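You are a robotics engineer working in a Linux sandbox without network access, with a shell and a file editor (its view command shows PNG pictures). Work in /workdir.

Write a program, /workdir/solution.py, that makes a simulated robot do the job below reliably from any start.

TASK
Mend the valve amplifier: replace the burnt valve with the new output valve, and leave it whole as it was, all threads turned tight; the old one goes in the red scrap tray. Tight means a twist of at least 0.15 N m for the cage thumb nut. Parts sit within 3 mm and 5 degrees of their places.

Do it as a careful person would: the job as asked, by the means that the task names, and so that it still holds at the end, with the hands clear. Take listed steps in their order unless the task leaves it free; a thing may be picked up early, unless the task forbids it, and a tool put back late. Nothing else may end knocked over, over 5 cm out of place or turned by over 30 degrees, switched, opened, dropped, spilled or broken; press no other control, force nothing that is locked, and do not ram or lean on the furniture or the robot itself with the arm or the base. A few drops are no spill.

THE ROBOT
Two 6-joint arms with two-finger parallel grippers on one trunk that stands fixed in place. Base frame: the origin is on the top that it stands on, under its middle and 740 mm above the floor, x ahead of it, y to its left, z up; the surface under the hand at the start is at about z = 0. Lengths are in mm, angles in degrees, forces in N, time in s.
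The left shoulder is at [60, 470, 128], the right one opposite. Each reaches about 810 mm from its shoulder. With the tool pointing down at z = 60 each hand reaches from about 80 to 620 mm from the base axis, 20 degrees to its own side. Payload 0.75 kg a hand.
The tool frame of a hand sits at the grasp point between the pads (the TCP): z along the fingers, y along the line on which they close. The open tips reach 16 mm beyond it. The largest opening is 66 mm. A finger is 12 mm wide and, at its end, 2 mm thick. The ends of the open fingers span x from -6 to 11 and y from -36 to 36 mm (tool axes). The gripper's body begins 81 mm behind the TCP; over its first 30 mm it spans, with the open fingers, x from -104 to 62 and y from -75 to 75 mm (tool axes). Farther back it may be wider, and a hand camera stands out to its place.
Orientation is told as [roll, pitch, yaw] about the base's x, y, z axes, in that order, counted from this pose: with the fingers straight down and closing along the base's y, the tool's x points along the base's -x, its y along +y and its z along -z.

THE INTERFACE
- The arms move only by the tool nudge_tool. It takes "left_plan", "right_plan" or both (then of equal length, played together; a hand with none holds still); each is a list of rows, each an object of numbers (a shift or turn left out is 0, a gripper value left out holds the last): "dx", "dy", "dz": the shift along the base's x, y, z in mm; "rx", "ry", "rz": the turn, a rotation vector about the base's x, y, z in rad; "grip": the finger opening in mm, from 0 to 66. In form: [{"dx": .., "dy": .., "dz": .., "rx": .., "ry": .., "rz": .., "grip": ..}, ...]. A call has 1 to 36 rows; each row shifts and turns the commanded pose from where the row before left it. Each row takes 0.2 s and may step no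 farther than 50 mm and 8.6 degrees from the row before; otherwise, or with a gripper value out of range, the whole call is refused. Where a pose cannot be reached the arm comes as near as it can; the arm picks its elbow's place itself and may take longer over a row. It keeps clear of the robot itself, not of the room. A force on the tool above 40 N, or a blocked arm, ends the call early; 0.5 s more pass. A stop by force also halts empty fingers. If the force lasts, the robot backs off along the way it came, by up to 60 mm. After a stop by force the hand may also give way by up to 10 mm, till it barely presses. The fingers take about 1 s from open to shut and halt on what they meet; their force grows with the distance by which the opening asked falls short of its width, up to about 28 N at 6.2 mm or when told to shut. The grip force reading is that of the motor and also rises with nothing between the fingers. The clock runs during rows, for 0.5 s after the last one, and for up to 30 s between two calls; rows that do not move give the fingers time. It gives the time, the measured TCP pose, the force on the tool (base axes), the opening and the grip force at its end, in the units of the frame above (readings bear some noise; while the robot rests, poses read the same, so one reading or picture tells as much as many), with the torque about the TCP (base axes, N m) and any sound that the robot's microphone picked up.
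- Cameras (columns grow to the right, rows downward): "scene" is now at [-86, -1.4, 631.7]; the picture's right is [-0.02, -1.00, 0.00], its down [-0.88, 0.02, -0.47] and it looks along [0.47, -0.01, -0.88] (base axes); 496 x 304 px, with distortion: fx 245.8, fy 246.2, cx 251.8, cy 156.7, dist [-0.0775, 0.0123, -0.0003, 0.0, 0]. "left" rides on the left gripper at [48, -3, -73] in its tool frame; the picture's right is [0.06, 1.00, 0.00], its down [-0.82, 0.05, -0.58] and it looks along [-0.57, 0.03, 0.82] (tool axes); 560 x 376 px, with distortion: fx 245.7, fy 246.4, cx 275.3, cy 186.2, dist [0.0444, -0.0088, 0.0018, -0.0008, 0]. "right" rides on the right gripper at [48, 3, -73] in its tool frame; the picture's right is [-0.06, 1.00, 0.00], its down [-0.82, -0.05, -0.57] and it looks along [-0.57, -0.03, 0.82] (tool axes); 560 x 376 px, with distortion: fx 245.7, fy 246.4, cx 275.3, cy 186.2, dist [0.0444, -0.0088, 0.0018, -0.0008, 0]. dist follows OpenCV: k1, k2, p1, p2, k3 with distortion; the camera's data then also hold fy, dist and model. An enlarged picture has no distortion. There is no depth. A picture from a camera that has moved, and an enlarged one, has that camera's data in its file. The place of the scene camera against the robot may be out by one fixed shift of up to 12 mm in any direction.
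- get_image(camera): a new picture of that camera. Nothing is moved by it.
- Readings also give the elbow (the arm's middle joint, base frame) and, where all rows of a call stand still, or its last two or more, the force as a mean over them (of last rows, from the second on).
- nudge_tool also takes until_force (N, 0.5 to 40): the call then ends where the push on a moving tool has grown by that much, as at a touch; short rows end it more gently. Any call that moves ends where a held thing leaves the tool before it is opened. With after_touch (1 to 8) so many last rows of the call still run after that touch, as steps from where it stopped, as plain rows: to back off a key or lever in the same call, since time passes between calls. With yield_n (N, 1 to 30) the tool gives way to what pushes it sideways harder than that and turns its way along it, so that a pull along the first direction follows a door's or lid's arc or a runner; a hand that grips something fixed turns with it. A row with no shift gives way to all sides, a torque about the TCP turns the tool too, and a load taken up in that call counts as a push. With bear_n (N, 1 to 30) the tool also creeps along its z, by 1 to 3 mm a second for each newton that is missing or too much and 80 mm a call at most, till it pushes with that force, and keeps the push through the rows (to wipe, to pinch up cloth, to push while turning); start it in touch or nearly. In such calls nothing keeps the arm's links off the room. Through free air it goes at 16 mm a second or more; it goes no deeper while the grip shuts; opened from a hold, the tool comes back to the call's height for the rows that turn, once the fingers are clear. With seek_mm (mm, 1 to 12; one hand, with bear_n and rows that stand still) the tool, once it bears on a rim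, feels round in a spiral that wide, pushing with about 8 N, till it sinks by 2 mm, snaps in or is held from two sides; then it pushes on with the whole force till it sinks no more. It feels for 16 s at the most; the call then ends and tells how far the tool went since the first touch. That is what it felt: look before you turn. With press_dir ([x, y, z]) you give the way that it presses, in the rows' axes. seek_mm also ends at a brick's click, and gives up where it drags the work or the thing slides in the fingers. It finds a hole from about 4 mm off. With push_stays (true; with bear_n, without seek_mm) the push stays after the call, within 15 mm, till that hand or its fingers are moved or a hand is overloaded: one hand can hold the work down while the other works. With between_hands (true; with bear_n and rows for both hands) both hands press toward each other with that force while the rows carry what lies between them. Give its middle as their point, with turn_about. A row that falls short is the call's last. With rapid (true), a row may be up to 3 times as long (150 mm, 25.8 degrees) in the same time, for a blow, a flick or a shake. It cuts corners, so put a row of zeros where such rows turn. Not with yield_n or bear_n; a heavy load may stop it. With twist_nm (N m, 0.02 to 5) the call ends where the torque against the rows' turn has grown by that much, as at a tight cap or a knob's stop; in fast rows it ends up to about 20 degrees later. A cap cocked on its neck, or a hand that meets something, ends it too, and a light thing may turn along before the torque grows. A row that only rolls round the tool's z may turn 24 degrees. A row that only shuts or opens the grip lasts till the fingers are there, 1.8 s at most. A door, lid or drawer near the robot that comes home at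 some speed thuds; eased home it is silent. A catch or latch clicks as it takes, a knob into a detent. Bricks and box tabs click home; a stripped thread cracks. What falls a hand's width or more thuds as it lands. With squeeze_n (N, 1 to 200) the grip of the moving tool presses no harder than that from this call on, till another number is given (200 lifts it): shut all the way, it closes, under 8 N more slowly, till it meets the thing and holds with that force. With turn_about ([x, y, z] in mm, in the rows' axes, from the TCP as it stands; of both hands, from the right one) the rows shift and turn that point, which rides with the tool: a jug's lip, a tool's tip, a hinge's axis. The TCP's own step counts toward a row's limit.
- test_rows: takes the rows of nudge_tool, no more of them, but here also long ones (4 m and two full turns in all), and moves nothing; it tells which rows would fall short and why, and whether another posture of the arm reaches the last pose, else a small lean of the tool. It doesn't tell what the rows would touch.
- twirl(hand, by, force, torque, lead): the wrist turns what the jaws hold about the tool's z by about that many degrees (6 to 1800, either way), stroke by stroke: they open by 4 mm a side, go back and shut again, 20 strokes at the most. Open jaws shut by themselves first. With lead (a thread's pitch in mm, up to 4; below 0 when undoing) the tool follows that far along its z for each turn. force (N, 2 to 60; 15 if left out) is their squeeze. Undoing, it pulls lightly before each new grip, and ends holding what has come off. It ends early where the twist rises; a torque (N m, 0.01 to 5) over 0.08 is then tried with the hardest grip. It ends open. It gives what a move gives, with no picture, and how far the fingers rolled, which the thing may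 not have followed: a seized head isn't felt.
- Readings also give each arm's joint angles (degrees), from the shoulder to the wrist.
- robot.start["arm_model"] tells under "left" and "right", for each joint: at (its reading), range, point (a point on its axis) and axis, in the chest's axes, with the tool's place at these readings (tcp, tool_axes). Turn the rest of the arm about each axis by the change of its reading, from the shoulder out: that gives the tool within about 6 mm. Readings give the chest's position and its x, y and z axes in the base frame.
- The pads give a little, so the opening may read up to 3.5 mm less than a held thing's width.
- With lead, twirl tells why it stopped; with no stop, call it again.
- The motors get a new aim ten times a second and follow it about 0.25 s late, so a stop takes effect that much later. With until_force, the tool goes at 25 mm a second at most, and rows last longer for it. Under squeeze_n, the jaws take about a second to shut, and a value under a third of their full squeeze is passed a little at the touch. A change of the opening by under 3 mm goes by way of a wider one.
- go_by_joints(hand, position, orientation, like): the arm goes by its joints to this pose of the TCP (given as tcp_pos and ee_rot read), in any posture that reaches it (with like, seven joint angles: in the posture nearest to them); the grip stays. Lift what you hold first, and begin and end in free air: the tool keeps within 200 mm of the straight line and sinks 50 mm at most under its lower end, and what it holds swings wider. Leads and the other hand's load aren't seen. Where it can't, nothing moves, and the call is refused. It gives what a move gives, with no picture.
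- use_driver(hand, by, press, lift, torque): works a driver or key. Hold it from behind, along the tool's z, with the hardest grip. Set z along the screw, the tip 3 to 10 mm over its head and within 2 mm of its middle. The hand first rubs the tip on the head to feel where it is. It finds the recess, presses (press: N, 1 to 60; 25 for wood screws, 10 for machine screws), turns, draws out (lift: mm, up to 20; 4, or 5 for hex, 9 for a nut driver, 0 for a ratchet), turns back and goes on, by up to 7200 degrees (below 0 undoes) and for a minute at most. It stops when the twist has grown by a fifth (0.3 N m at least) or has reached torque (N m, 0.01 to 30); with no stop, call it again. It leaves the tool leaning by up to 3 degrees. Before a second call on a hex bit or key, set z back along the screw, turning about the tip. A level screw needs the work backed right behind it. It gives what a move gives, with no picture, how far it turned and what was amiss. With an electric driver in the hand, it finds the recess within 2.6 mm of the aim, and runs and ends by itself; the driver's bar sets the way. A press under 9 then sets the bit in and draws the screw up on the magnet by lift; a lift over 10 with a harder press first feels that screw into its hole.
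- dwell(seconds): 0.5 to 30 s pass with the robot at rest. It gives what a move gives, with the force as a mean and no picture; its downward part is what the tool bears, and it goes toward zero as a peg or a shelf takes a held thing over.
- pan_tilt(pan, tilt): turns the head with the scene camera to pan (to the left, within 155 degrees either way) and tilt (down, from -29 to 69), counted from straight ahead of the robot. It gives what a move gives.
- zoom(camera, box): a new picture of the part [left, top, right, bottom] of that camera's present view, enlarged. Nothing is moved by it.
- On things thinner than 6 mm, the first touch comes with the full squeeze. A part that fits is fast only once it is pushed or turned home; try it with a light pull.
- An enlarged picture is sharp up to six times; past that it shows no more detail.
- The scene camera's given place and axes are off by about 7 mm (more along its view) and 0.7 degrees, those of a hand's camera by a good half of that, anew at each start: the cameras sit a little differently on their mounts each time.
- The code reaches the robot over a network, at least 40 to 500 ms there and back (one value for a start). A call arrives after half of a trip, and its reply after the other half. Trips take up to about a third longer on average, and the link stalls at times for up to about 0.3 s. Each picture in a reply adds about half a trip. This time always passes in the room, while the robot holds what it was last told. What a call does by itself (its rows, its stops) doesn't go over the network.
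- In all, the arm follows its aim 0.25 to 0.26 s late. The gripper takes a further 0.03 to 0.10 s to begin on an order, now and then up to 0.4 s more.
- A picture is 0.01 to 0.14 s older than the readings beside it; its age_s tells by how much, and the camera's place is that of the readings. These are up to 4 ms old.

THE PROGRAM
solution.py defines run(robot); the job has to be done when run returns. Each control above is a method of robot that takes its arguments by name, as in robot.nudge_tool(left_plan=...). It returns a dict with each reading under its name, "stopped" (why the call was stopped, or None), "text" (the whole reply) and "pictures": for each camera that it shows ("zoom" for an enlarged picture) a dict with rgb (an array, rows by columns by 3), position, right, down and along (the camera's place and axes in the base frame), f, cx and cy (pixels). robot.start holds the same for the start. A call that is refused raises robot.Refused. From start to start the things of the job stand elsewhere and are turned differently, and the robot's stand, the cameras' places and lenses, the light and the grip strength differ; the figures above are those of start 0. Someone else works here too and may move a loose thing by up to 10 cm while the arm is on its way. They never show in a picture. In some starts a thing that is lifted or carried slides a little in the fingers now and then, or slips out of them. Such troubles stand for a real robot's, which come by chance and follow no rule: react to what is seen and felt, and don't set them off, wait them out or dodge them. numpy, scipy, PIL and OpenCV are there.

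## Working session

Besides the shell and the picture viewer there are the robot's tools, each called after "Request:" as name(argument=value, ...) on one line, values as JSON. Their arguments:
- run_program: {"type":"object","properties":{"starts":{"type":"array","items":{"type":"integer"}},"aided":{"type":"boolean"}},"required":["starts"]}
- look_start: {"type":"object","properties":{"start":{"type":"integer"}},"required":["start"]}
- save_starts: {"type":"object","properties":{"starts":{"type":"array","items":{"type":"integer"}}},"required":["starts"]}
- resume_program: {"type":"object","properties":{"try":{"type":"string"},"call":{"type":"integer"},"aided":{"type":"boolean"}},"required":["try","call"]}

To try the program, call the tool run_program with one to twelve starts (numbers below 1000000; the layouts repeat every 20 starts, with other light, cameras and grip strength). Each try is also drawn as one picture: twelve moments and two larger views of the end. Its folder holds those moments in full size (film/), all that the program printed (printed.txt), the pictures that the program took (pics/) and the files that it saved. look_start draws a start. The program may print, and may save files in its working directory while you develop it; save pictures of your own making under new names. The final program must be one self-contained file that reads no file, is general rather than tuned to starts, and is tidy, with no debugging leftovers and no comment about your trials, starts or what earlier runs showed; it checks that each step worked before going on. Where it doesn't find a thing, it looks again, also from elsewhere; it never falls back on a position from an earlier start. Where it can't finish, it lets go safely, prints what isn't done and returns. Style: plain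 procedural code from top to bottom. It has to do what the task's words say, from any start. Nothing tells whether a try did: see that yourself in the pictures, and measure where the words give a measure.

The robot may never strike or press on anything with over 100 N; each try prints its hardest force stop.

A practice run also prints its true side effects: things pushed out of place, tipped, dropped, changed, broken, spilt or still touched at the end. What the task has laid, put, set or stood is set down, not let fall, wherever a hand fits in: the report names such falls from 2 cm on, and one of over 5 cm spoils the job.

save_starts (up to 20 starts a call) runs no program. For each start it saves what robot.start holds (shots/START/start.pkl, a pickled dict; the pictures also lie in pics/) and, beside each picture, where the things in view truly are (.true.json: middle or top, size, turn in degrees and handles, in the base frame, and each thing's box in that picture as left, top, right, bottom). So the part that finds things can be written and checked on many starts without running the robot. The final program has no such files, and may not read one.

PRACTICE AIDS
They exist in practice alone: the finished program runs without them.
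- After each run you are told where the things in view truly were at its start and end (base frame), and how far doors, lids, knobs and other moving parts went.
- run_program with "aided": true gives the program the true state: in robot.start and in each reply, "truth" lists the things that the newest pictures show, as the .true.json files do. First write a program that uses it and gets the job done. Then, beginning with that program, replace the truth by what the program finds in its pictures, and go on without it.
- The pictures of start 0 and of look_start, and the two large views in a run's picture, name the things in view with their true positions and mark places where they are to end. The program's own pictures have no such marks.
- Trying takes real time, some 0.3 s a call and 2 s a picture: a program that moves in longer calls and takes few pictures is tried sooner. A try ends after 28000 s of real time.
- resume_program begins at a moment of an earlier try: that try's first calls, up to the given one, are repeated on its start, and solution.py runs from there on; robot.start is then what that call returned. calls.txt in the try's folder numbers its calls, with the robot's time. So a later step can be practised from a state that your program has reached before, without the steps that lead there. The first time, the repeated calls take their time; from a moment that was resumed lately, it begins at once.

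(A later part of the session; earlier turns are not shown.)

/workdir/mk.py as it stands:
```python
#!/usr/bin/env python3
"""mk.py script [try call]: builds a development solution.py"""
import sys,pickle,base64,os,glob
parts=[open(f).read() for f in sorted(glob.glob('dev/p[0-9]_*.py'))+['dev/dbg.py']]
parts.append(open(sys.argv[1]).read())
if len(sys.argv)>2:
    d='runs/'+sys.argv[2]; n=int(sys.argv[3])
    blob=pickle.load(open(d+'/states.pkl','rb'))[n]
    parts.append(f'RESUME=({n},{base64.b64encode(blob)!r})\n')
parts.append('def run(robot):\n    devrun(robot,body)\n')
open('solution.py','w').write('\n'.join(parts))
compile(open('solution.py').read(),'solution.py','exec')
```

Request:
run_program(starts=[715,712,608,702,719,409], aided=true)

```text
start 715: the program ran to its end; ended at 853 s after 390 calls; force stops 0; side effects: none; picture: runs/056_start715/film.png
truly, at the start (base frame, mm): valve cage middle [152.0, 100.0, 104.0], turned -90.0 degrees; output valve middle [152.0, 154.0, 100.0], turned -90.0 degrees; output valve middle [63.0, 90.0, 43.0], turned -73.0 degrees; rectifier valve middle [152.0, 46.0, 100.0], turned -90.0 degrees; cage thumb nut middle [152.0, 222.0, 68.0], turned -90.0 degrees; cage thumb nut middle [152.0, -22.0, 68.0], turned -90.0 degrees; burnt valve middle [152.0, 100.0, 100.0], turned -90.0 degrees; red scrap tray top [245.0, -175.0, 4.0], turned -90.0 degrees; leaflet middle [422.0, 226.0, 133.0], turned -97.0 degrees; amplifier chassis middle [193.0, 100.0, 62.0], turned -90.0 degrees; valve holder middle [135.0, -220.0, 10.0], turned 0.0 degrees; scrap tray middle [245.0, -175.0, 17.0], turned -90.0 degrees
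truly, at the end (base frame, mm): valve cage middle [152.0, 101.0, 104.0], turned -90.0 degrees; output valve middle [152.0, 154.0, 100.0], turned -90.0 degrees; output valve middle [152.0, 100.0, 100.0], turned -90.0 degrees; rectifier valve middle [152.0, 46.0, 100.0], turned -90.0 degrees; cage thumb nut middle [152.0, 222.0, 67.0], turned -175.0 degrees; cage thumb nut middle [152.0, -22.0, 67.0], turned -42.0 degrees; burnt valve middle [244.0, -176.0, 20.0], turned -144.0 degrees; red scrap tray top [245.0, -175.0, 4.0], turned -90.0 degrees; leaflet middle [422.0, 226.0, 133.0], turned -97.0 degrees; scrap tray middle [245.0, -175.0, 17.0], turned -90.0 degrees; valve holder middle [135.0, -220.0, 10.0], turned 0.0 degrees; amplifier chassis middle [193.0, 100.0, 62.0], turned -90.0 degrees
taking the cage off: the cage slipped out of the fingers
The amplifier is mended.

start 712: the program ran to its end; ended at 1046 s after 432 calls; force stops 0; side effects: none; picture: runs/056_start712/film.png
truly, at the start (base frame, mm): valve cage middle [252.0, 50.0, 104.0], turned -90.0 degrees; output valve middle [252.0, 104.0, 100.0], turned -90.0 degrees; output valve middle [105.0, -190.0, 43.0], turned 177.0 degrees; rectifier valve middle [252.0, -4.0, 100.0], turned -90.0 degrees; cage thumb nut middle [252.0, 172.0, 68.0], turned -90.0 degrees; cage thumb nut middle [252.0, -72.0, 68.0], turned -90.0 degrees; burnt valve middle [252.0, 50.0, 100.0], turned -90.0 degrees; red scrap tray top [345.0, -225.0, 4.0], turned -90.0 degrees; amplifier chassis middle [293.0, 50.0, 62.0], turned -90.0 degrees; scrap tray middle [345.0, -225.0, 17.0], turned -90.0 degrees; valve holder middle [235.0, -270.0, 10.0], turned 0.0 degrees; leaflet middle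 [569.0, 173.0, 133.0], turned -76.0 degrees
truly, at the end (base frame, mm): valve cage middle [252.0, 49.0, 104.0], turned -90.0 degrees; output valve middle [252.0, 104.0, 100.0], turned -90.0 degrees; output valve middle [252.0, 50.0, 100.0], turned -90.0 degrees; rectifier valve middle [252.0, -4.0, 100.0], turned -90.0 degrees; cage thumb nut middle [252.0, 172.0, 67.0], turned -1.0 degrees; cage thumb nut middle [252.0, -72.0, 67.0], turned -160.0 degrees; burnt valve middle [345.0, -220.0, 20.0], turned 171.0 degrees; red scrap tray top [345.0, -225.0, 4.0], turned -90.0 degrees; valve holder middle [235.0, -270.0, 10.0], turned 0.0 degrees; scrap tray middle [345.0, -225.0, 17.0], turned -90.0 degrees; amplifier chassis middle [293.0, 50.0, 62.0], turned -90.0 degrees; leaflet middle [569.0, 173.0, 133.0], turned -76.0 degrees
undoing the thumb nuts: the right nut slipped out of the fingers
The amplifier is mended.

start 608: the program ran to its end; ended at 750 s after 349 calls; force stops 0; side effects: none; picture: runs/056_start608/film.png
truly, at the start (base frame, mm): valve cage middle [202.0, 50.0, 104.0], turned -90.0 degrees; output valve middle [202.0, 104.0, 100.0], turned -90.0 degrees; output valve middle [5.0, -183.0, 43.0], turned 43.0 degrees; rectifier valve middle [202.0, -4.0, 100.0], turned -90.0 degrees; cage thumb nut middle [202.0, 172.0, 68.0], turned -90.0 degrees; cage thumb nut middle [202.0, -72.0, 68.0], turned -90.0 degrees; burnt valve middle [202.0, 50.0, 100.0], turned -90.0 degrees; red scrap tray top [295.0, -225.0, 4.0], turned -90.0 degrees; amplifier chassis middle [243.0, 50.0, 62.0], turned -90.0 degrees; scrap tray middle [295.0, -225.0, 17.0], turned -90.0 degrees; leaflet middle [514.0, -5.0, 133.0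], turned -84.0 degrees; valve holder middle [185.0, -270.0, 10.0], turned 0.0 degrees
truly, at the end (base frame, mm): valve cage middle [201.0, 50.0, 104.0], turned -90.0 degrees; output valve middle [202.0, 104.0, 100.0], turned -90.0 degrees; output valve middle [202.0, 50.0, 100.0], turned -90.0 degrees; rectifier valve middle [202.0, -4.0, 100.0], turned -90.0 degrees; cage thumb nut middle [202.0, 172.0, 67.0], turned -82.0 degrees; cage thumb nut middle [202.0, -72.0, 67.0], turned -22.0 degrees; burnt valve middle [294.0, -226.0, 19.0], turned 11.0 degrees; red scrap tray top [295.0, -225.0, 4.0], turned -90.0 degrees; valve holder middle [185.0, -270.0, 10.0], turned 0.0 degrees; scrap tray middle [295.0, -225.0, 17.0], turned -90.0 degrees; amplifier chassis middle [243.0, 50.0, 62.0], turned -90.0 degrees; leaflet middle [514.0, -5.0, 133.0], turned -84.0 degrees
The amplifier is mended.

start 702: the program ran to its end; ended at 878 s after 361 calls; force stops 0; side effects: none; picture: runs/056_start702/film.png
truly, at the start (base frame, mm): valve cage middle [202.0, 100.0, 104.0], turned -90.0 degrees; output valve middle [202.0, 154.0, 100.0], turned -90.0 degrees; output valve middle [42.0, 138.0, 43.0], turned 111.0 degrees; rectifier valve middle [202.0, 46.0, 100.0], turned -90.0 degrees; cage thumb nut middle [202.0, 222.0, 68.0], turned -90.0 degrees; cage thumb nut middle [202.0, -22.0, 68.0], turned -90.0 degrees; burnt valve middle [202.0, 100.0, 100.0], turned -90.0 degrees; red scrap tray top [295.0, -175.0, 4.0], turned -90.0 degrees; amplifier chassis middle [243.0, 100.0, 62.0], turned -90.0 degrees; valve holder middle [185.0, -220.0, 10.0], turned 0.0 degrees; leaflet middle [524.0, 91.0, 133.0], turned -86.0 degrees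; scrap tray middle [295.0, -175.0, 17.0], turned -90.0 degrees
truly, at the end (base frame, mm): valve cage middle [203.0, 100.0, 104.0], turned -90.0 degrees; output valve middle [202.0, 154.0, 100.0], turned -90.0 degrees; output valve middle [202.0, 100.0, 100.0], turned -90.0 degrees; rectifier valve middle [202.0, 46.0, 100.0], turned -90.0 degrees; cage thumb nut middle [202.0, 222.0, 67.0], turned -143.0 degrees; cage thumb nut middle [202.0, -22.0, 67.0], turned -47.0 degrees; burnt valve middle [286.0, -171.0, 19.0], turned 174.0 degrees; red scrap tray top [295.0, -175.0, 4.0], turned -90.0 degrees; valve holder middle [185.0, -220.0, 10.0], turned 0.0 degrees; scrap tray middle [295.0, -175.0, 17.0], turned -90.0 degrees; amplifier chassis middle [243.0, 100.0, 62.0], turned -90.0 degrees; leaflet middle [524.0, 91.0, 133.0], turned -86.0 degrees
The amplifier is mended.

start 719: the program ran to its end; ended at 828 s after 359 calls; force stops 0; side effects: none; picture: runs/056_start719/film.png
truly, at the start (base frame, mm): valve cage middle [152.0, 50.0, 104.0], turned -90.0 degrees; output valve middle [152.0, 104.0, 100.0], turned -90.0 degrees; output valve middle [28.0, -116.0, 43.0], turned 137.0 degrees; rectifier valve middle [152.0, -4.0, 100.0], turned -90.0 degrees; cage thumb nut middle [152.0, 172.0, 68.0], turned -90.0 degrees; cage thumb nut middle [152.0, -72.0, 68.0], turned -90.0 degrees; burnt valve middle [152.0, 50.0, 100.0], turned -90.0 degrees; red scrap tray top [245.0, -225.0, 4.0], turned -90.0 degrees; amplifier chassis middle [193.0, 50.0, 62.0], turned -90.0 degrees; scrap tray middle [245.0, -225.0, 17.0], turned -90.0 degrees; leaflet middle [486.0, 145.0, 133.0], turned -99.0 degrees; valve holder middle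 [135.0, -270.0, 10.0], turned 0.0 degrees
truly, at the end (base frame, mm): valve cage middle [152.0, 49.0, 104.0], turned -90.0 degrees; output valve middle [152.0, 104.0, 100.0], turned -90.0 degrees; output valve middle [152.0, 50.0, 100.0], turned -90.0 degrees; rectifier valve middle [152.0, -4.0, 100.0], turned -90.0 degrees; cage thumb nut middle [152.0, 172.0, 67.0], turned -95.0 degrees; cage thumb nut middle [152.0, -72.0, 67.0], turned -8.0 degrees; burnt valve middle [243.0, -227.0, 19.0], turned -169.0 degrees; red scrap tray top [245.0, -225.0, 4.0], turned -90.0 degrees; scrap tray middle [245.0, -225.0, 17.0], turned -90.0 degrees; valve holder middle [135.0, -270.0, 10.0], turned 0.0 degrees; leaflet middle [486.0, 145.0, 133.0], turned -99.0 degrees; amplifier chassis middle [193.0, 50.0, 62.0], turned -90.0 degrees
The amplifier is mended.

start 409: the program ran to its end; ended at 854 s after 344 calls; force stops 0; side effects: none; picture: runs/056_start409/film.png
truly, at the start (base frame, mm): valve cage middle [152.0, 50.0, 104.0], turned -90.0 degrees; output valve middle [152.0, 104.0, 100.0], turned -90.0 degrees; output valve middle [41.0, 115.0, 43.0], turned 72.0 degrees; rectifier valve middle [152.0, -4.0, 100.0], turned -90.0 degrees; cage thumb nut middle [152.0, 172.0, 68.0], turned -90.0 degrees; cage thumb nut middle [152.0, -72.0, 68.0], turned -90.0 degrees; burnt valve middle [152.0, 50.0, 100.0], turned -90.0 degrees; red scrap tray top [245.0, -225.0, 4.0], turned -90.0 degrees; amplifier chassis middle [193.0, 50.0, 62.0], turned -90.0 degrees; leaflet middle [430.0, 23.0, 133.0], turned -86.0 degrees; scrap tray middle [245.0, -225.0, 17.0], turned -90.0 degrees; valve holder middle [135.0, -270.0, 10.0],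 turned 0.0 degrees
truly, at the end (base frame, mm): valve cage middle [152.0, 50.0, 104.0], turned -90.0 degrees; output valve middle [152.0, 104.0, 100.0], turned -90.0 degrees; output valve middle [152.0, 50.0, 100.0], turned -90.0 degrees; rectifier valve middle [152.0, -4.0, 100.0], turned -90.0 degrees; cage thumb nut middle [152.0, 172.0, 67.0], turned -113.0 degrees; cage thumb nut middle [152.0, -72.0, 67.0], turned -71.0 degrees; burnt valve middle [247.0, -231.0, 19.0], turned 11.0 degrees; red scrap tray top [245.0, -225.0, 4.0], turned -90.0 degrees; scrap tray middle [245.0, -225.0, 17.0], turned -90.0 degrees; valve holder middle [135.0, -270.0, 10.0], turned 0.0 degrees; amplifier chassis middle [193.0, 50.0, 62.0], turned -90.0 degrees; leaflet middle [430.0, 23.0, 133.0], turned -86.0 degrees
The amplifier is mended.
```

```bash
cd /workdir && for s in 715 712 608 702 719 409; do echo "== $s"; sed -n '/STEP putting the thumb nuts on/,/STEP tightening/p' runs/056_start$s/dbg.txt | grep -E "hold |^\[[0-9]+\] \[\(|TROUBLE|pulled" | cut -c1-190; done
```

```text
== 715
[257] hold left nut score 0.71 n 40 x [-0.29  0.04  0.  ] [-0.03  0.03  0.  ]
[260] hold left nut score 0.75 n 40 x [-0.01  0.01  0.01] [-0.02  0.03  0.  ]
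[262] hold left nut score 0.46 n 39 x [ 0.1  -0.17 -0.  ] [-0.    0.02  0.  ]
[265] hold left nut score 0.59 n 39 x [ 0.06 -0.05 -0.  ] [-0.01  0.02  0.  ]
[265] [([0.0, 122.0, 82.0], -142.0, 1), ([-108.0, -215.0, 10.0], 138.0, 0)]
[268] [([0.0, 122.0, 73.0], 173.0, 0), ([-108.0, -215.0, 10.0], 138.0, 0)]
[269] pulled left t 547.30 [ -0.17 120.83  87.66] tilt [-0.28  0.1 ] yaw -111.9 F [3.7, -6.1, -25.3] T [-0.37, 0.01, 0.02] gap 22.60 gf 32.00 q6 -39.60
[289] hold right nut score 0.55 n 37 x [ 2.    0.01 -0.  ] [ 0.01 -0.    0.  ]
[292] hold right nut score 0.47 n 37 x [ 0.02 -0.   -0.  ] [-0.01  0.   -0.  ]
[294] hold right nut score 0.60 n 36 x [-0.04  0.04 -0.01] [-0.06  0.01 -0.  ]
[301] hold right nut score 0.55 n 36 x [ 0.01 -0.02 -0.  ] [-0.06  0.01 -0.  ]
[308] hold right nut score 0.55 n 36 x [-0.03  0.01 -0.01] [-0.05  0.   -0.  ]
[314] [([0.0, 122.0, 73.0], 3.0, 0), ([0.0, -120.0, 84.0], -6.0, 1)]
[317] [([0.0, 122.0, 73.0], 3.0, 0), ([-2.0, -119.0, 76.0], -48.0, 1)]
[318] pulled right t 628.60 [  -3.68 -115.23   92.04] tilt [ 0.72 -1.36] yaw 70.5 F [1.1, -3.5, -5.6] T [0.23, -0.06, 0.0] gap 22.20 gf 32.20 q6 13.00
[320] hold right nut score 0.50 n 36 x [-0.11 -0.03  0.  ] [-0.02  0.02 -0.  ]
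[326] [([0.0, 122.0, 73.0], 3.0, 0), ([-2.0, -120.0, 85.0], -6.0, 1)]
[329] [([0.0, 122.0, 73.0], 3.0, 0), ([0.0, -122.0, 73.0], -52.0, 0)]
[330] pulled right t 647.00 [   2.13 -119.87   84.42] tilt [-0.81 -1.12] yaw 69.7 F [-0.7, -16.7, -11.1] T [0.23, 0.13, -0.09] gap 22.00 gf 32.00 q6 13.10
== 712
[294] hold left nut score 0.62 n 41 x [-0.19 -0.18  0.01] [-0.03  0.04  0.  ]
[297] hold left nut score 0.59 n 41 x [-0.17 -0.02  0.  ] [ 0.01 -0.   -0.  ]
[299] hold left nut score 0.53 n 39 x [-0.15 -0.06 -0.01] [ 0.07  0.   -0.  ]
[306] hold left nut score 0.50 n 39 x [ 0.41 -0.08  0.  ] [ 0.03  0.01 -0.  ]
[311] [([0.0, 121.0, 82.0], 31.0, 0), ([-121.0, -138.0, 10.0], -16.0, 65)]
[314] [([0.0, 122.0, 73.0], -13.0, 0), ([-121.0, -138.0, 10.0], -16.0, 65)]
[315] pulled left t 697.10 [  0.17 121.35  89.62] tilt [-0.31 -0.22] yaw -111.9 F [-0.3, -1.4, -23.6] T [-0.12, -0.1, 0.02] gap 22.50 gf 28.30 q6 -56.30
[335] hold right nut score 0.82 n 40 x [-0.58 -0.07 -0.02] [-0.01  0.01 -0.01]
[338] hold right nut score 0.81 n 41 x [-0.21 -0.02 -0.  ] [-0.04 -0.01 -0.03]
[340] hold right nut score 0.58 n 39 x [ 1.58 -0.03  0.01] [-0.05  0.01 -0.04]
[342] hold right nut score 0.58 n 38 x [-0.02 -0.02  0.  ] [-0.04  0.01 -0.03]
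[364] hold right nut score 0.59 n 41 x [-0.03  0.01 -0.01] [-0.07  0.    0.  ]
[367] hold right nut score 0.61 n 41 x [ 0.06 -0.01  0.  ] [-0.06  0.02  0.  ]
[369] hold right nut score 0.53 n 38 x [2.02 0.07 0.01] [-0.01  0.02 -0.  ]
[371] hold right nut score 0.52 n 42 x [ 0.09 -0.09 -0.01] [ 0.04 -0.01 -0.  ]
[377] [([0.0, 122.0, 73.0], -178.0, 0), ([-1.0, -120.0, 83.0], -125.0, 1)]
[380] [([0.0, 122.0, 73.0], -178.0, 0), ([0.0, -122.0, 73.0], -168.0, 0)]
[381] pulled right t 838.20 [   1.44 -120.43   90.6 ] tilt [-0.06 -0.32] yaw 68.3 F [-2.6, -3.6, -20.6] T [0.26, 0.03, -0.03] gap 22.50 gf 27.80 q6 -3.80
== 608
[261] hold left nut score 0.62 n 43 x [ 0.23 -0.03  0.  ] [-0.05  0.04 -0.  ]
[264] hold left nut score 0.68 n 43 x [-0.19 -0.01  0.  ] [ 0.02  0.03 -0.  ]
[266] hold left nut score 0.44 n 42 x [ 0.08 -0.12 -0.  ] [-0.02  0.02 -0.  ]
[269] hold left nut score 0.49 n 44 x [-0.18 -0.12 -0.01] [0.06 0.   0.  ]
[269] [([0.0, 122.0, 83.0], -53.0, 0), ([-89.0, -187.0, 10.0], -9.0, 0)]
[272] [([0.0, 122.0, 73.0], -96.0, 0), ([-89.0, -187.0, 10.0], -9.0, 0)]
[273] pulled left t 516.60 [  0.29 121.4   86.84] tilt [-0.54  0.81] yaw -110.9 F [-0.4, -2.1, -24.2] T [-0.16, -0.1, -0.03] gap 22.80 gf 30.70 q6 -46.80
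[289] hold right nut score 0.55 n 41 x [-0.32  0.   -0.01] [-0.04  0.02 -0.  ]
[292] hold right nut score 0.69 n 41 x [-0.01  0.03 -0.01] [-0.05  0.01 -0.  ]
[294] hold right nut score 0.58 n 42 x [-0.04 -0.02 -0.01] [-0.06  0.01 -0.  ]
[296] hold right nut score 0.56 n 42 x [-0.01 -0.01 -0.01] [-0.05 -0.   -0.  ]
[296] [([0.0, 122.0, 73.0], 97.0, 0), ([-1.0, -122.0, 84.0], 13.0, 0)]
[299] [([0.0, 122.0, 73.0], 97.0, 0), ([0.0, -122.0, 73.0], -30.0, 0)]
[300] pulled right t 562.70 [   0.62 -121.83   86.64] tilt [-0.01 -0.57] yaw 68.6 F [-1.0, -2.7, -21.6] T [0.28, 0.01, -0.01] gap 22.50 gf 29.80 q6 -2.00
== 702
[260] hold left nut score 0.74 n 34 x [ 0.28  0.02 -0.01] [-0.05  0.02 -0.  ]
[263] hold left nut score 0.71 n 34 x [-0.07  0.02 -0.  ] [-0.02  0.01 -0.  ]
[265] hold left nut score 0.76 n 33 x [-0.01 -0.14 -0.01] [ 0.04  0.01 -0.  ]
[272] hold left nut score 0.72 n 33 x [ 0.03 -0.08 -0.01] [ 0.05  0.01 -0.  ]
[272] [([0.0, 122.0, 82.0], -110.0, 0), ([-91.0, -185.0, 10.0], -33.0, 0)]
[275] [([0.0, 122.0, 73.0], -153.0, 0), ([-91.0, -185.0, 10.0], -33.0, 0)]
[276] pulled left t 609.90 [ -0.21 120.87  88.83] tilt [0.16 0.17] yaw -111.7 F [1.3, -2.7, -23.6] T [-0.21, -0.05, -0.02] gap 22.50 gf 28.50 q6 -49.40
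[293] hold right nut score 0.48 n 42 x [-0.18  0.05 -0.01] [-0.01  0.04  0.  ]
[297] hold right nut score 0.68 n 43 x [ 0.03  0.05 -0.01] [-0.04  0.05  0.  ]
[299] hold right nut score 0.35 n 43 x [-0.14  0.04 -0.01] [-0.05 -0.    0.  ]
[303] hold right nut score 0.51 n 44 x [-0.08  0.07 -0.01] [-0.09  0.02  0.  ]
[304] [([0.0, 122.0, 73.0], 41.0, 0), ([0.0, -121.0, 82.0], -11.0, 1)]
[307] [([0.0, 122.0, 73.0], 41.0, 0), ([0.0, -122.0, 73.0], -55.0, 0)]
[308] pulled right t 671.00 [   1.03 -119.81   87.64] tilt [ 0.16 -0.07] yaw 68.2 F [-3.9, -8.9, -23.6] T [0.27, -0.02, -0.02] gap 22.60 gf 28.00 q6 1.00
== 719
[252] hold left nut score 0.59 n 39 x [-0.13  0.08 -0.01] [0.03 0.02 0.  ]
[255] hold left nut score 0.79 n 39 x [-0.09  0.02 -0.  ] [0.02 0.01 0.  ]
[257] hold left nut score 0.43 n 41 x [ 0.01  0.09 -0.01] [0.03 0.02 0.  ]
[264] hold left nut score 0.42 n 41 x [-0.02  0.01 -0.  ] [0.04 0.03 0.  ]
[267] [([0.0, 122.0, 82.0], -62.0, 0), ([-88.0, -220.0, 10.0], 2.0, 0)]
[270] [([0.0, 122.0, 73.0], -105.0, 0), ([-88.0, -220.0, 10.0], 2.0, 0)]
[271] pulled left t 568.90 [ -0.44 120.28  87.11] tilt [0.27 0.22] yaw -111.4 F [0.1, 0.0, -26.7] T [-0.18, -0.07, -0.04] gap 22.30 gf 33.20 q6 -38.10
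[291] hold right nut score 0.57 n 39 x [-0.12 -0.1  -0.01] [-0.06  0.01 -0.  ]
[294] hold right nut score 0.62 n 40 x [-0.1   0.   -0.02] [-0.06 -0.01 -0.  ]
[296] hold right nut score 0.56 n 38 x [-0.  -0.1 -0. ] [-0.03  0.02 -0.  ]
[302] hold right nut score 0.55 n 39 x [-0.   -0.04 -0.01] [-0.02  0.   -0.  ]
[302] [([0.0, 122.0, 73.0], 88.0, 0), ([-2.0, -122.0, 82.0], 24.0, 0)]
[305] [([0.0, 122.0, 73.0], 88.0, 0), ([0.0, -122.0, 73.0], -19.0, 0)]
[306] pulled right t 627.40 [   1.05 -121.65   86.76] tilt [-0.42 -0.22] yaw 68.3 F [0.1, -2.8, -20.9] T [0.27, -0.01, -0.01] gap 22.30 gf 32.70 q6 12.30
== 409
[247] hold left nut score 0.61 n 35 x [-0.12 -0.07 -0.01] [-0.03 -0.01 -0.  ]
[250] hold left nut score 0.75 n 35 x [ 0.04 -0.09 -0.01] [-0.01 -0.01 -0.  ]
[252] hold left nut score 0.60 n 34 x [ 0.27 -0.03 -0.  ] [0.1 0.  0. ]
[255] hold left nut score 0.63 n 34 x [-0.01  0.   -0.01] [0.09 0.   0.  ]
[256] [([0.0, 123.0, 82.0], -77.0, 1), ([-87.0, -187.0, 10.0], -58.0, 0)]
[259] [([0.0, 122.0, 73.0], -121.0, 0), ([-87.0, -187.0, 10.0], -58.0, 0)]
[260] pulled left t 590.10 [ -0.67 120.6   88.44] tilt [ 0.45 -0.14] yaw -111.6 F [-0.2, -1.3, -26.3] T [-0.25, 0.05, -0.01] gap 22.20 gf 32.60 q6 -41.90
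[278] hold right nut score 0.60 n 36 x [-0.16  0.03 -0.01] [-0.02  0.01 -0.  ]
[281] hold right nut score 0.69 n 37 x [ 0.01  0.01 -0.01] [-0.02  0.01 -0.  ]
[283] hold right nut score 0.59 n 39 x [-0.09  0.01 -0.01] [-0.04 -0.   -0.  ]
[290] hold right nut score 0.55 n 39 x [-0.02  0.   -0.01] [-0.03 -0.01 -0.  ]
[291] [([0.0, 122.0, 73.0], 74.0, 0), ([-1.0, -122.0, 82.0], -35.0, 0)]
[294] [([0.0, 122.0, 73.0], 74.0, 0), ([0.0, -122.0, 73.0], -79.0, 0)]
[295] pulled right t 653.30 [   1.11 -120.41   88.29] tilt [-0.45  0.14] yaw 68.1 F [-1.7, -5.5, -25.6] T [0.36, -0.12, 0.03] gap 22.60 gf 32.60 q6 10.00
```

```bash
cd /workdir && grep -n "def nut_shape" -B2 -A16 dev/p1_base.py; grep -n "^def ring\|^def sides\|^def lathe\|^def outline" -A14 dev/p1_base.py | head -70; grep -n "^def fit" -A52 dev/p1_base.py dev/p4_see.py | cut -d- -f2- | head -90; grep -n "^def best_fit" -A14 dev/p4_see.py; cat dev/off.py
```

```text
243-
244-
245:def nut_shape(eye):
246-    return round_shape(eye, [[(7, 0), (7, 10)], [(11.9, 10.5), (11.9, 18.3)]], [(7, 0), (11.9, 10.5), (11.9, 18.3)])
247-
248-
249-VALVE_BASE, VALVE_TOP = [(15.9, 14), (15.9, 33)], [(14.75, 74), (13.2, 81), (8.05, 85.7)]
250-
251-
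252-def valve_shape(eye):
253-    """The origin is at the tip of the spigot, and the white stripe faces -x. Two discs show through the glass."""
254-    return round_shape(eye, [VALVE_BASE, [(12.6, 68), (14.75, 72.9)] + VALVE_TOP],
255-                       [(15.9, 33), (14.4, 33.7), (12.6, 39.65), (12.6, 68), (14.75, 72.9), (8.05, 85.7)])
256-
257-
258-def burnt_shape(eye):
259-    """The glass of the burnt valve is brown, under a long white top."""
260-    return round_shape(eye, [VALVE_BASE, [(14.4, 33.7), (14.4, 63.75)], [(14.75, 63.75)] + VALVE_TOP],
261-                       [(14.4, 33.7), (14.75, 63.75)])
134:def ring(centre, r, n, start=0., sweep=360.):
135-    a = (start + sweep * (np.arange(n) + 0.5) / n) * DEG
136-    return np.c_[centre[0] + r * np.cos(a), centre[1] + r * np.sin(a), np.full(n, float(centre[2])),
137-                 -np.sin(a), np.cos(a), np.zeros(n)]
138-
139-
140-def oblong(x0, x1, y0, y1, z, nx, ny, cut=2):
141-    return ([line((x, y0 + cut, z), (x, y1 - cut, z), ny) for x in (x0, x1)]
142-            + [line((x0 + cut, y, z), (x1 - cut, y, z), nx) for y in (y0, y1)])
143-
144-
145-def corners(box):
146-    return np.array([[x, y, z] for x in box[0:2] for y in box[2:4] for z in box[4:6]], float)
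147-
148-
--
220:def outline(eye, solid):
221-    """The outline of a convex body that is round about its z, given by its profile (r, z) from the bottom up."""
222-    far, side, path = np.hypot(eye[0], eye[1]), np.arctan2(eye[1], eye[0]), []
223-    for (r0, z0), (r1, z1) in zip([(0, solid[0][1])] + solid, solid + [(0, solid[-1][1])]):
224-        facing = np.arccos(np.clip((r0 * (z1 - z0) + (r1 - r0) * (eye[2] - z0)) / ((z1 - z0) * far + 1e-9), -1, 1))
225-        path += [(facing, r0, z0), (facing, r1, z1)]
226-    path = np.array(path)
227-    way = np.r_[0, np.cumsum(np.hypot(np.diff(path[:, 0]) * path[1:, 1], np.hypot(*np.diff(path[:, 1:], axis=0).T)))]
228-    a, r, z = (np.interp(np.arange(1, way[-1], 2)[:, None] + [0, .01], way, column) for column in path.T)
229-    P = np.vstack([np.dstack([r * np.cos(side + s * a), r * np.sin(side + s * a), z])[np.sin(a[:, 0]) > 1e-6]
230-                   for s in (1, -1)])
231-    return np.c_[P[:, 0], 100 * (P[:, 1] - P[:, 0])]
232-
233-
234-def round_shape(eye, solids, rings):
dev/p1_base.py:346:def fit(views, shape, T0, cov, pivot=None, reaches=(8, 5, 3, 2, 2), x=np.zeros(6)):
347-    """Pose of a shape from its edges in the views, with T0 and cov as what was known before.
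348-    Gives the pose, its step x from T0, the share of edges that match, and the information of the pictures."""
349-    L = np.linalg.cholesky(cov + spread(1e-4, 1e-4))
350-    z = np.linalg.solve(L, x)
351-    for reach in reaches:
352-        found = [(view,) + nearest_edges(view, shifted(T0, L @ z, pivot), shape, reach) for view in views]
353-        weight = np.concatenate([f[4] for f in found])
354-        if len(weight) < 12:
355-            return dict(T=T0, x=np.zeros(6), score=0., count=0, info=np.zeros((6, 6)))
356-
357-        def misses(step):
358-            T = shifted(T0, step, pivot)
359-            return np.concatenate([((project(v, put(T, P)) - uv) * n).sum(1) for v, P, uv, n, _ in found])
360-
361-        for _ in range(3):
362-            r = misses(L @ z)
363-            J = np.stack([(misses(L @ z + e * h) - r) / h for e, h in zip(np.eye(6), [.01] * 3 + [1e-4] * 3)], 1)
364-            W = weight / (1 + (r / (0.25 * reach)) ** 2) ** 2 / 2
365-            info = J.T @ (J * W[:, None])
366-            z = z - np.linalg.solve(L.T @ info @ L + np.eye(6), L.T @ J.T @ (W * r) + z)
367-    match = weight * np.exp(-misses(L @ z) ** 2)
368-    return dict(T=shifted(T0, L @ z, pivot), x=L @ z, score=match.mean(), count=len(weight), info=info)
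369-
370-
371-def edge_maps(view):
372-    """For twelve directions: how much of an edge of that direction lies near each pixel."""
373-    im = cv2.GaussianBlur(view['im'], (0, 0), 0.8)
374-    gx, gy = cv2.Sobel(im, -1, 1, 0) / 8, cv2.Sobel(im, -1, 0, 1) / 8
375-    maps = []
376-    for a in np.arange(12) * np.pi / 12:
377-        along = np.linalg.norm(gx * np.cos(a) + gy * np.sin(a), axis=2)
378-        across = np.linalg.norm(gy * np.cos(a) - gx * np.sin(a), axis=2)
379-        m = np.clip((across - 2 * along - 1) / 5, 0, 1).astype(np.float32)
380-        m[view['hidden']] = 0.1
381-        m = cv2.GaussianBlur(cv2.dilate(m, np.ones((3, 3))), (0, 0), 1.5)
382-        maps.append(m - 0.5 * cv2.GaussianBlur(m, (0, 0), 12))
383-    return np.pad(np.array(maps), ((0, 0), (1, 1), (1, 1)))
384-
385-
386-def best_steps(view, shape, T0, steps, pivot, apart, n, maps=None):
387-    """The n steps from T0, a way apart, at which the shape lies best on the picture's edges, each with its merit."""
388-    maps = edge_maps(view) if maps is None else maps
389-    E = shape(put(inv(T0), view['T'][:3, 3]))
390-    E = E[::len(E) // 200 + 1]
391-    P, D = put(T0, E[:, :3]) - pivot, E[:, 3:] @ T0[:3, :3].T
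392-    merit = []
393-    for part in np.array_split(steps, len(steps) // 1500 + 1):
394-        R = Rot.from_rotvec(part[:, 3:]).as_matrix().transpose(0, 2, 1)
395-        Q = P @ R + pivot + part[:, None, :3]
396-        uv = project(view, Q)
397-        t = project(view, Q + 0.5 * D @ R) - uv
398-        way = np.round(np.arctan2(t[..., 1], t[..., 0]) * 12 / np.pi).astype(int) % 12
286:def best_fit(view, name, T, doubt, pivot, starts):
287-    """The best fit of the thing from these steps off T. The cage also fits fairly well when it is off by a slot."""
288-    def best_of(steps):
289-        return max((fit([view], kind(name)['shape'], T, doubt, pivot, (6, 4, 3, 2, 2), x) for x in steps),
290-                   key=lambda f: f['score'])
291-
292-    found = best_of(starts)
293-    while name == 'cage':
294-        slot = np.r_[SLOT_PITCH * found['T'][:3, 1], 0, 0, 0]
295-        other = best_of([found['x'] + slot, found['x'] - slot])
296-        if other['score'] < found['score'] + 0.02:
297-            break
298-        found = other
299-    return found
300-
# offline helpers
import pickle,json,glob,sys,time
for f in sorted(glob.glob('/workdir/dev/p[0-9]_*.py')): exec(open(f).read())
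np.set_printoptions(precision=2,suppress=True,linewidth=220)
def dbg(*a): print(*[f'{x:.2f}' if isinstance(x,(float,np.floating)) else x for x in a])
def dbg_fit(tag,views,shape,f): dbg(tag,'score',f['score'],'n',f['count'],'x',f['x'][:3],f['x'][3:]/DEG)
def loadv(f):
    f=f[:-4] if f.endswith('.png') else f
    p=json.load(open(f+'.json')); p['rgb']=cv2.imread(f+'.png')[:,:,::-1].copy(); return make_view(p)
def overlay(view,T,shape,s=1):
    o=cv2.resize(np.ascontiguousarray(view['rgb'][:,:,::-1]),None,fx=s,fy=s,interpolation=cv2.INTER_CUBIC)
    if shape:
        E=shape(put(inv(T),view['T'][:3,3])); uv=project(view,put(T,E[:,:3]))
        for u in uv[in_sight(view,uv)]:
            x,y=((u+.5)*s).astype(int); o[max(y-1,0):y+1,max(x-1,0):x+1]=(0,255,0)
    return o
def tile(ims,cols,out='/tmp/m.png'):
    h=max(i.shape[0] for i in ims); w=max(i.shape[1] for i in ims); rows=-(-len(ims)//cols)
    o=np.zeros((rows*h,cols*w,3),np.uint8)
    for k,i in enumerate(ims): o[k//cols*h:k//cols*h+i.shape[0],k%cols*w:k%cols*w+i.shape[1]]=i if i.ndim==3 else i[...,None]
    cv2.imwrite(out,o)
def dbg_map(m): pass
def show(*a): pass

def state(run,n):
    import zlib
    b=pickle.load(open(f'/workdir/runs/{run}/states.pkl','rb'))[n]
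    S.clear(); S.update(pickle.loads(zlib.decompress(b) if b[0]==0x78 else b))
    fix_clutter()
    S.setdefault('valves_out',0); S.setdefault('misses',[])
    for h in SIDE: S[h].setdefault('nut_height',0.); S[h].setdefault('adrift',False); S[h].setdefault('free_twists',[])
def pose_str(T):
    R=T[:3,:3]@FINGERS_DOWN if T[2,2]<0 else T[:3,:3]
    y=yaw_of(T); tilt=Rot.from_matrix(R@turn(-UP*y*DEG)).as_rotvec()/DEG
    return f'{T[:3,3]} tilt {tilt[:2]} yaw {y:.1f}'
def tr(n): return ''
_C={}
def logs(run):
    if run not in _C:
        if len(_C)>1: _C.pop(next(iter(_C)))
        _C[run]=(pickle.load(open(f'/workdir/runs/{run}/log.pkl','rb')),pickle.load(open(f'/workdir/runs/{run}/states.pkl','rb')))
    return _C[run]
def state(run,n):
    import zlib
    b=logs(run)[1][n]
    S.clear(); S.update(pickle.loads(zlib.decompress(b) if b[0]==0x78 else b))
    fix_clutter()
    S.setdefault('valves_out',0); S.setdefault('misses',[])
    for h in SIDE: S[h].setdefault('nut_height',0.); S[h].setdefault('adrift',False); S[h].setdefault('free_twists',[])
class Replay:
    class Refused(Exception): pass
    def __init__(s,r): s.r=r
    def get_image(s,**k): return s.r
def hand_view(run,n):
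    """state before call n, and look() of that call"""
    name,a,r=logs(run)[0][n-1]; state(run,n-1); S['robot']=Replay(r); return a['camera'],look(a['camera'])
def lines(run,pat):
    import re
    return [(int(l[1:l.index(']')]),l.strip()) for l in open(f'/workdir/runs/{run}/dbg.txt') if l[0]=='[' and re.search(pat,l)]
def zoom_view(run,n):
    """the zoom of call n, placed in the amp frame with the state after it"""
    name,a,r=logs(run)[0][n-1]; state(run,n); v=make_view(r['pictures']['zoom']); c=a['camera']
    if c=='scene': return placed(v,S['scene_fix'])
    return dict(v,T=tool(c)@S[c]['mount'])
def true_at(run,n,name):
    L=logs(run)[0]
    for _,_,r in L[:n][::-1]:
        t=[x for x in r.get('truth',[]) if x['name']==name and 'centre' in x]
        if t: break
    for _,_,r in L[:n][::-1]:
        c=[x for x in r.get('truth',[]) if x['name']=='amplifier chassis']
        if c: break
    c=np.array(c[0]['centre'])*[1,1,0]-[41,0,0]
    return [((np.array(x['centre'])-c).tolist(),x['yaw'],x['tilt']) for x in t]

def fix_clutter():
    c=S['clutter']
    if c is None: return
    c=np.array(c)*1.
    if c.ndim==2:
        c=np.vstack([c,np.zeros((15,c.shape[1]))]); t=np.maximum(np.maximum(190-TABLE[...,0],np.abs(TABLE[...,1])-280),0); c=np.array([c,t])
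    S['clutter']=c
```

```bash
cd /workdir && python3 - <<'E'
import cv2, numpy as np, glob
fs=[glob.glob(f'runs/056_start{s}/f{n:04d}_hold*')[0] for s,n in ((715,289),(715,292),(715,294),(715,260),(712,367),(712,369),(712,338),(712,340))]
ims=[]
for f in fs:
    im=cv2.imread(f)[125:205,230:320]
    im=cv2.resize(im,None,fx=4,fy=4,interpolation=cv2.INTER_CUBIC)
    cv2.putText(im,f[14:24],(3,14),0,0.5,(0,255,255),1)
    ims.append(im)
cv2.imwrite('/tmp/m.png',np.vstack([np.hstack(ims[i:i+4]) for i in range(0,len(ims),4)]))
E
```

```text
(no output)
```

View /tmp/m.png

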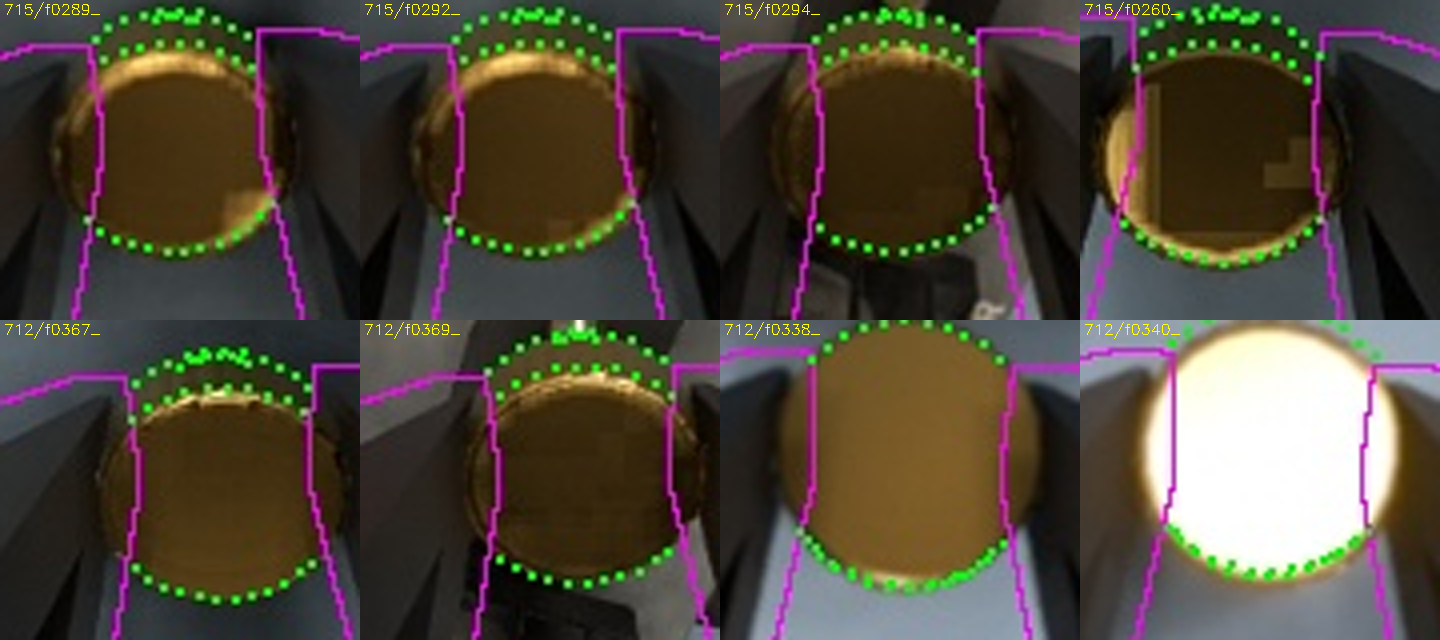

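```bash
cd /workdir && rm -rf dev_bak14 && cp -r dev dev_bak14 && ./mk.py dev/g4.py
```

```text
(no output)
```

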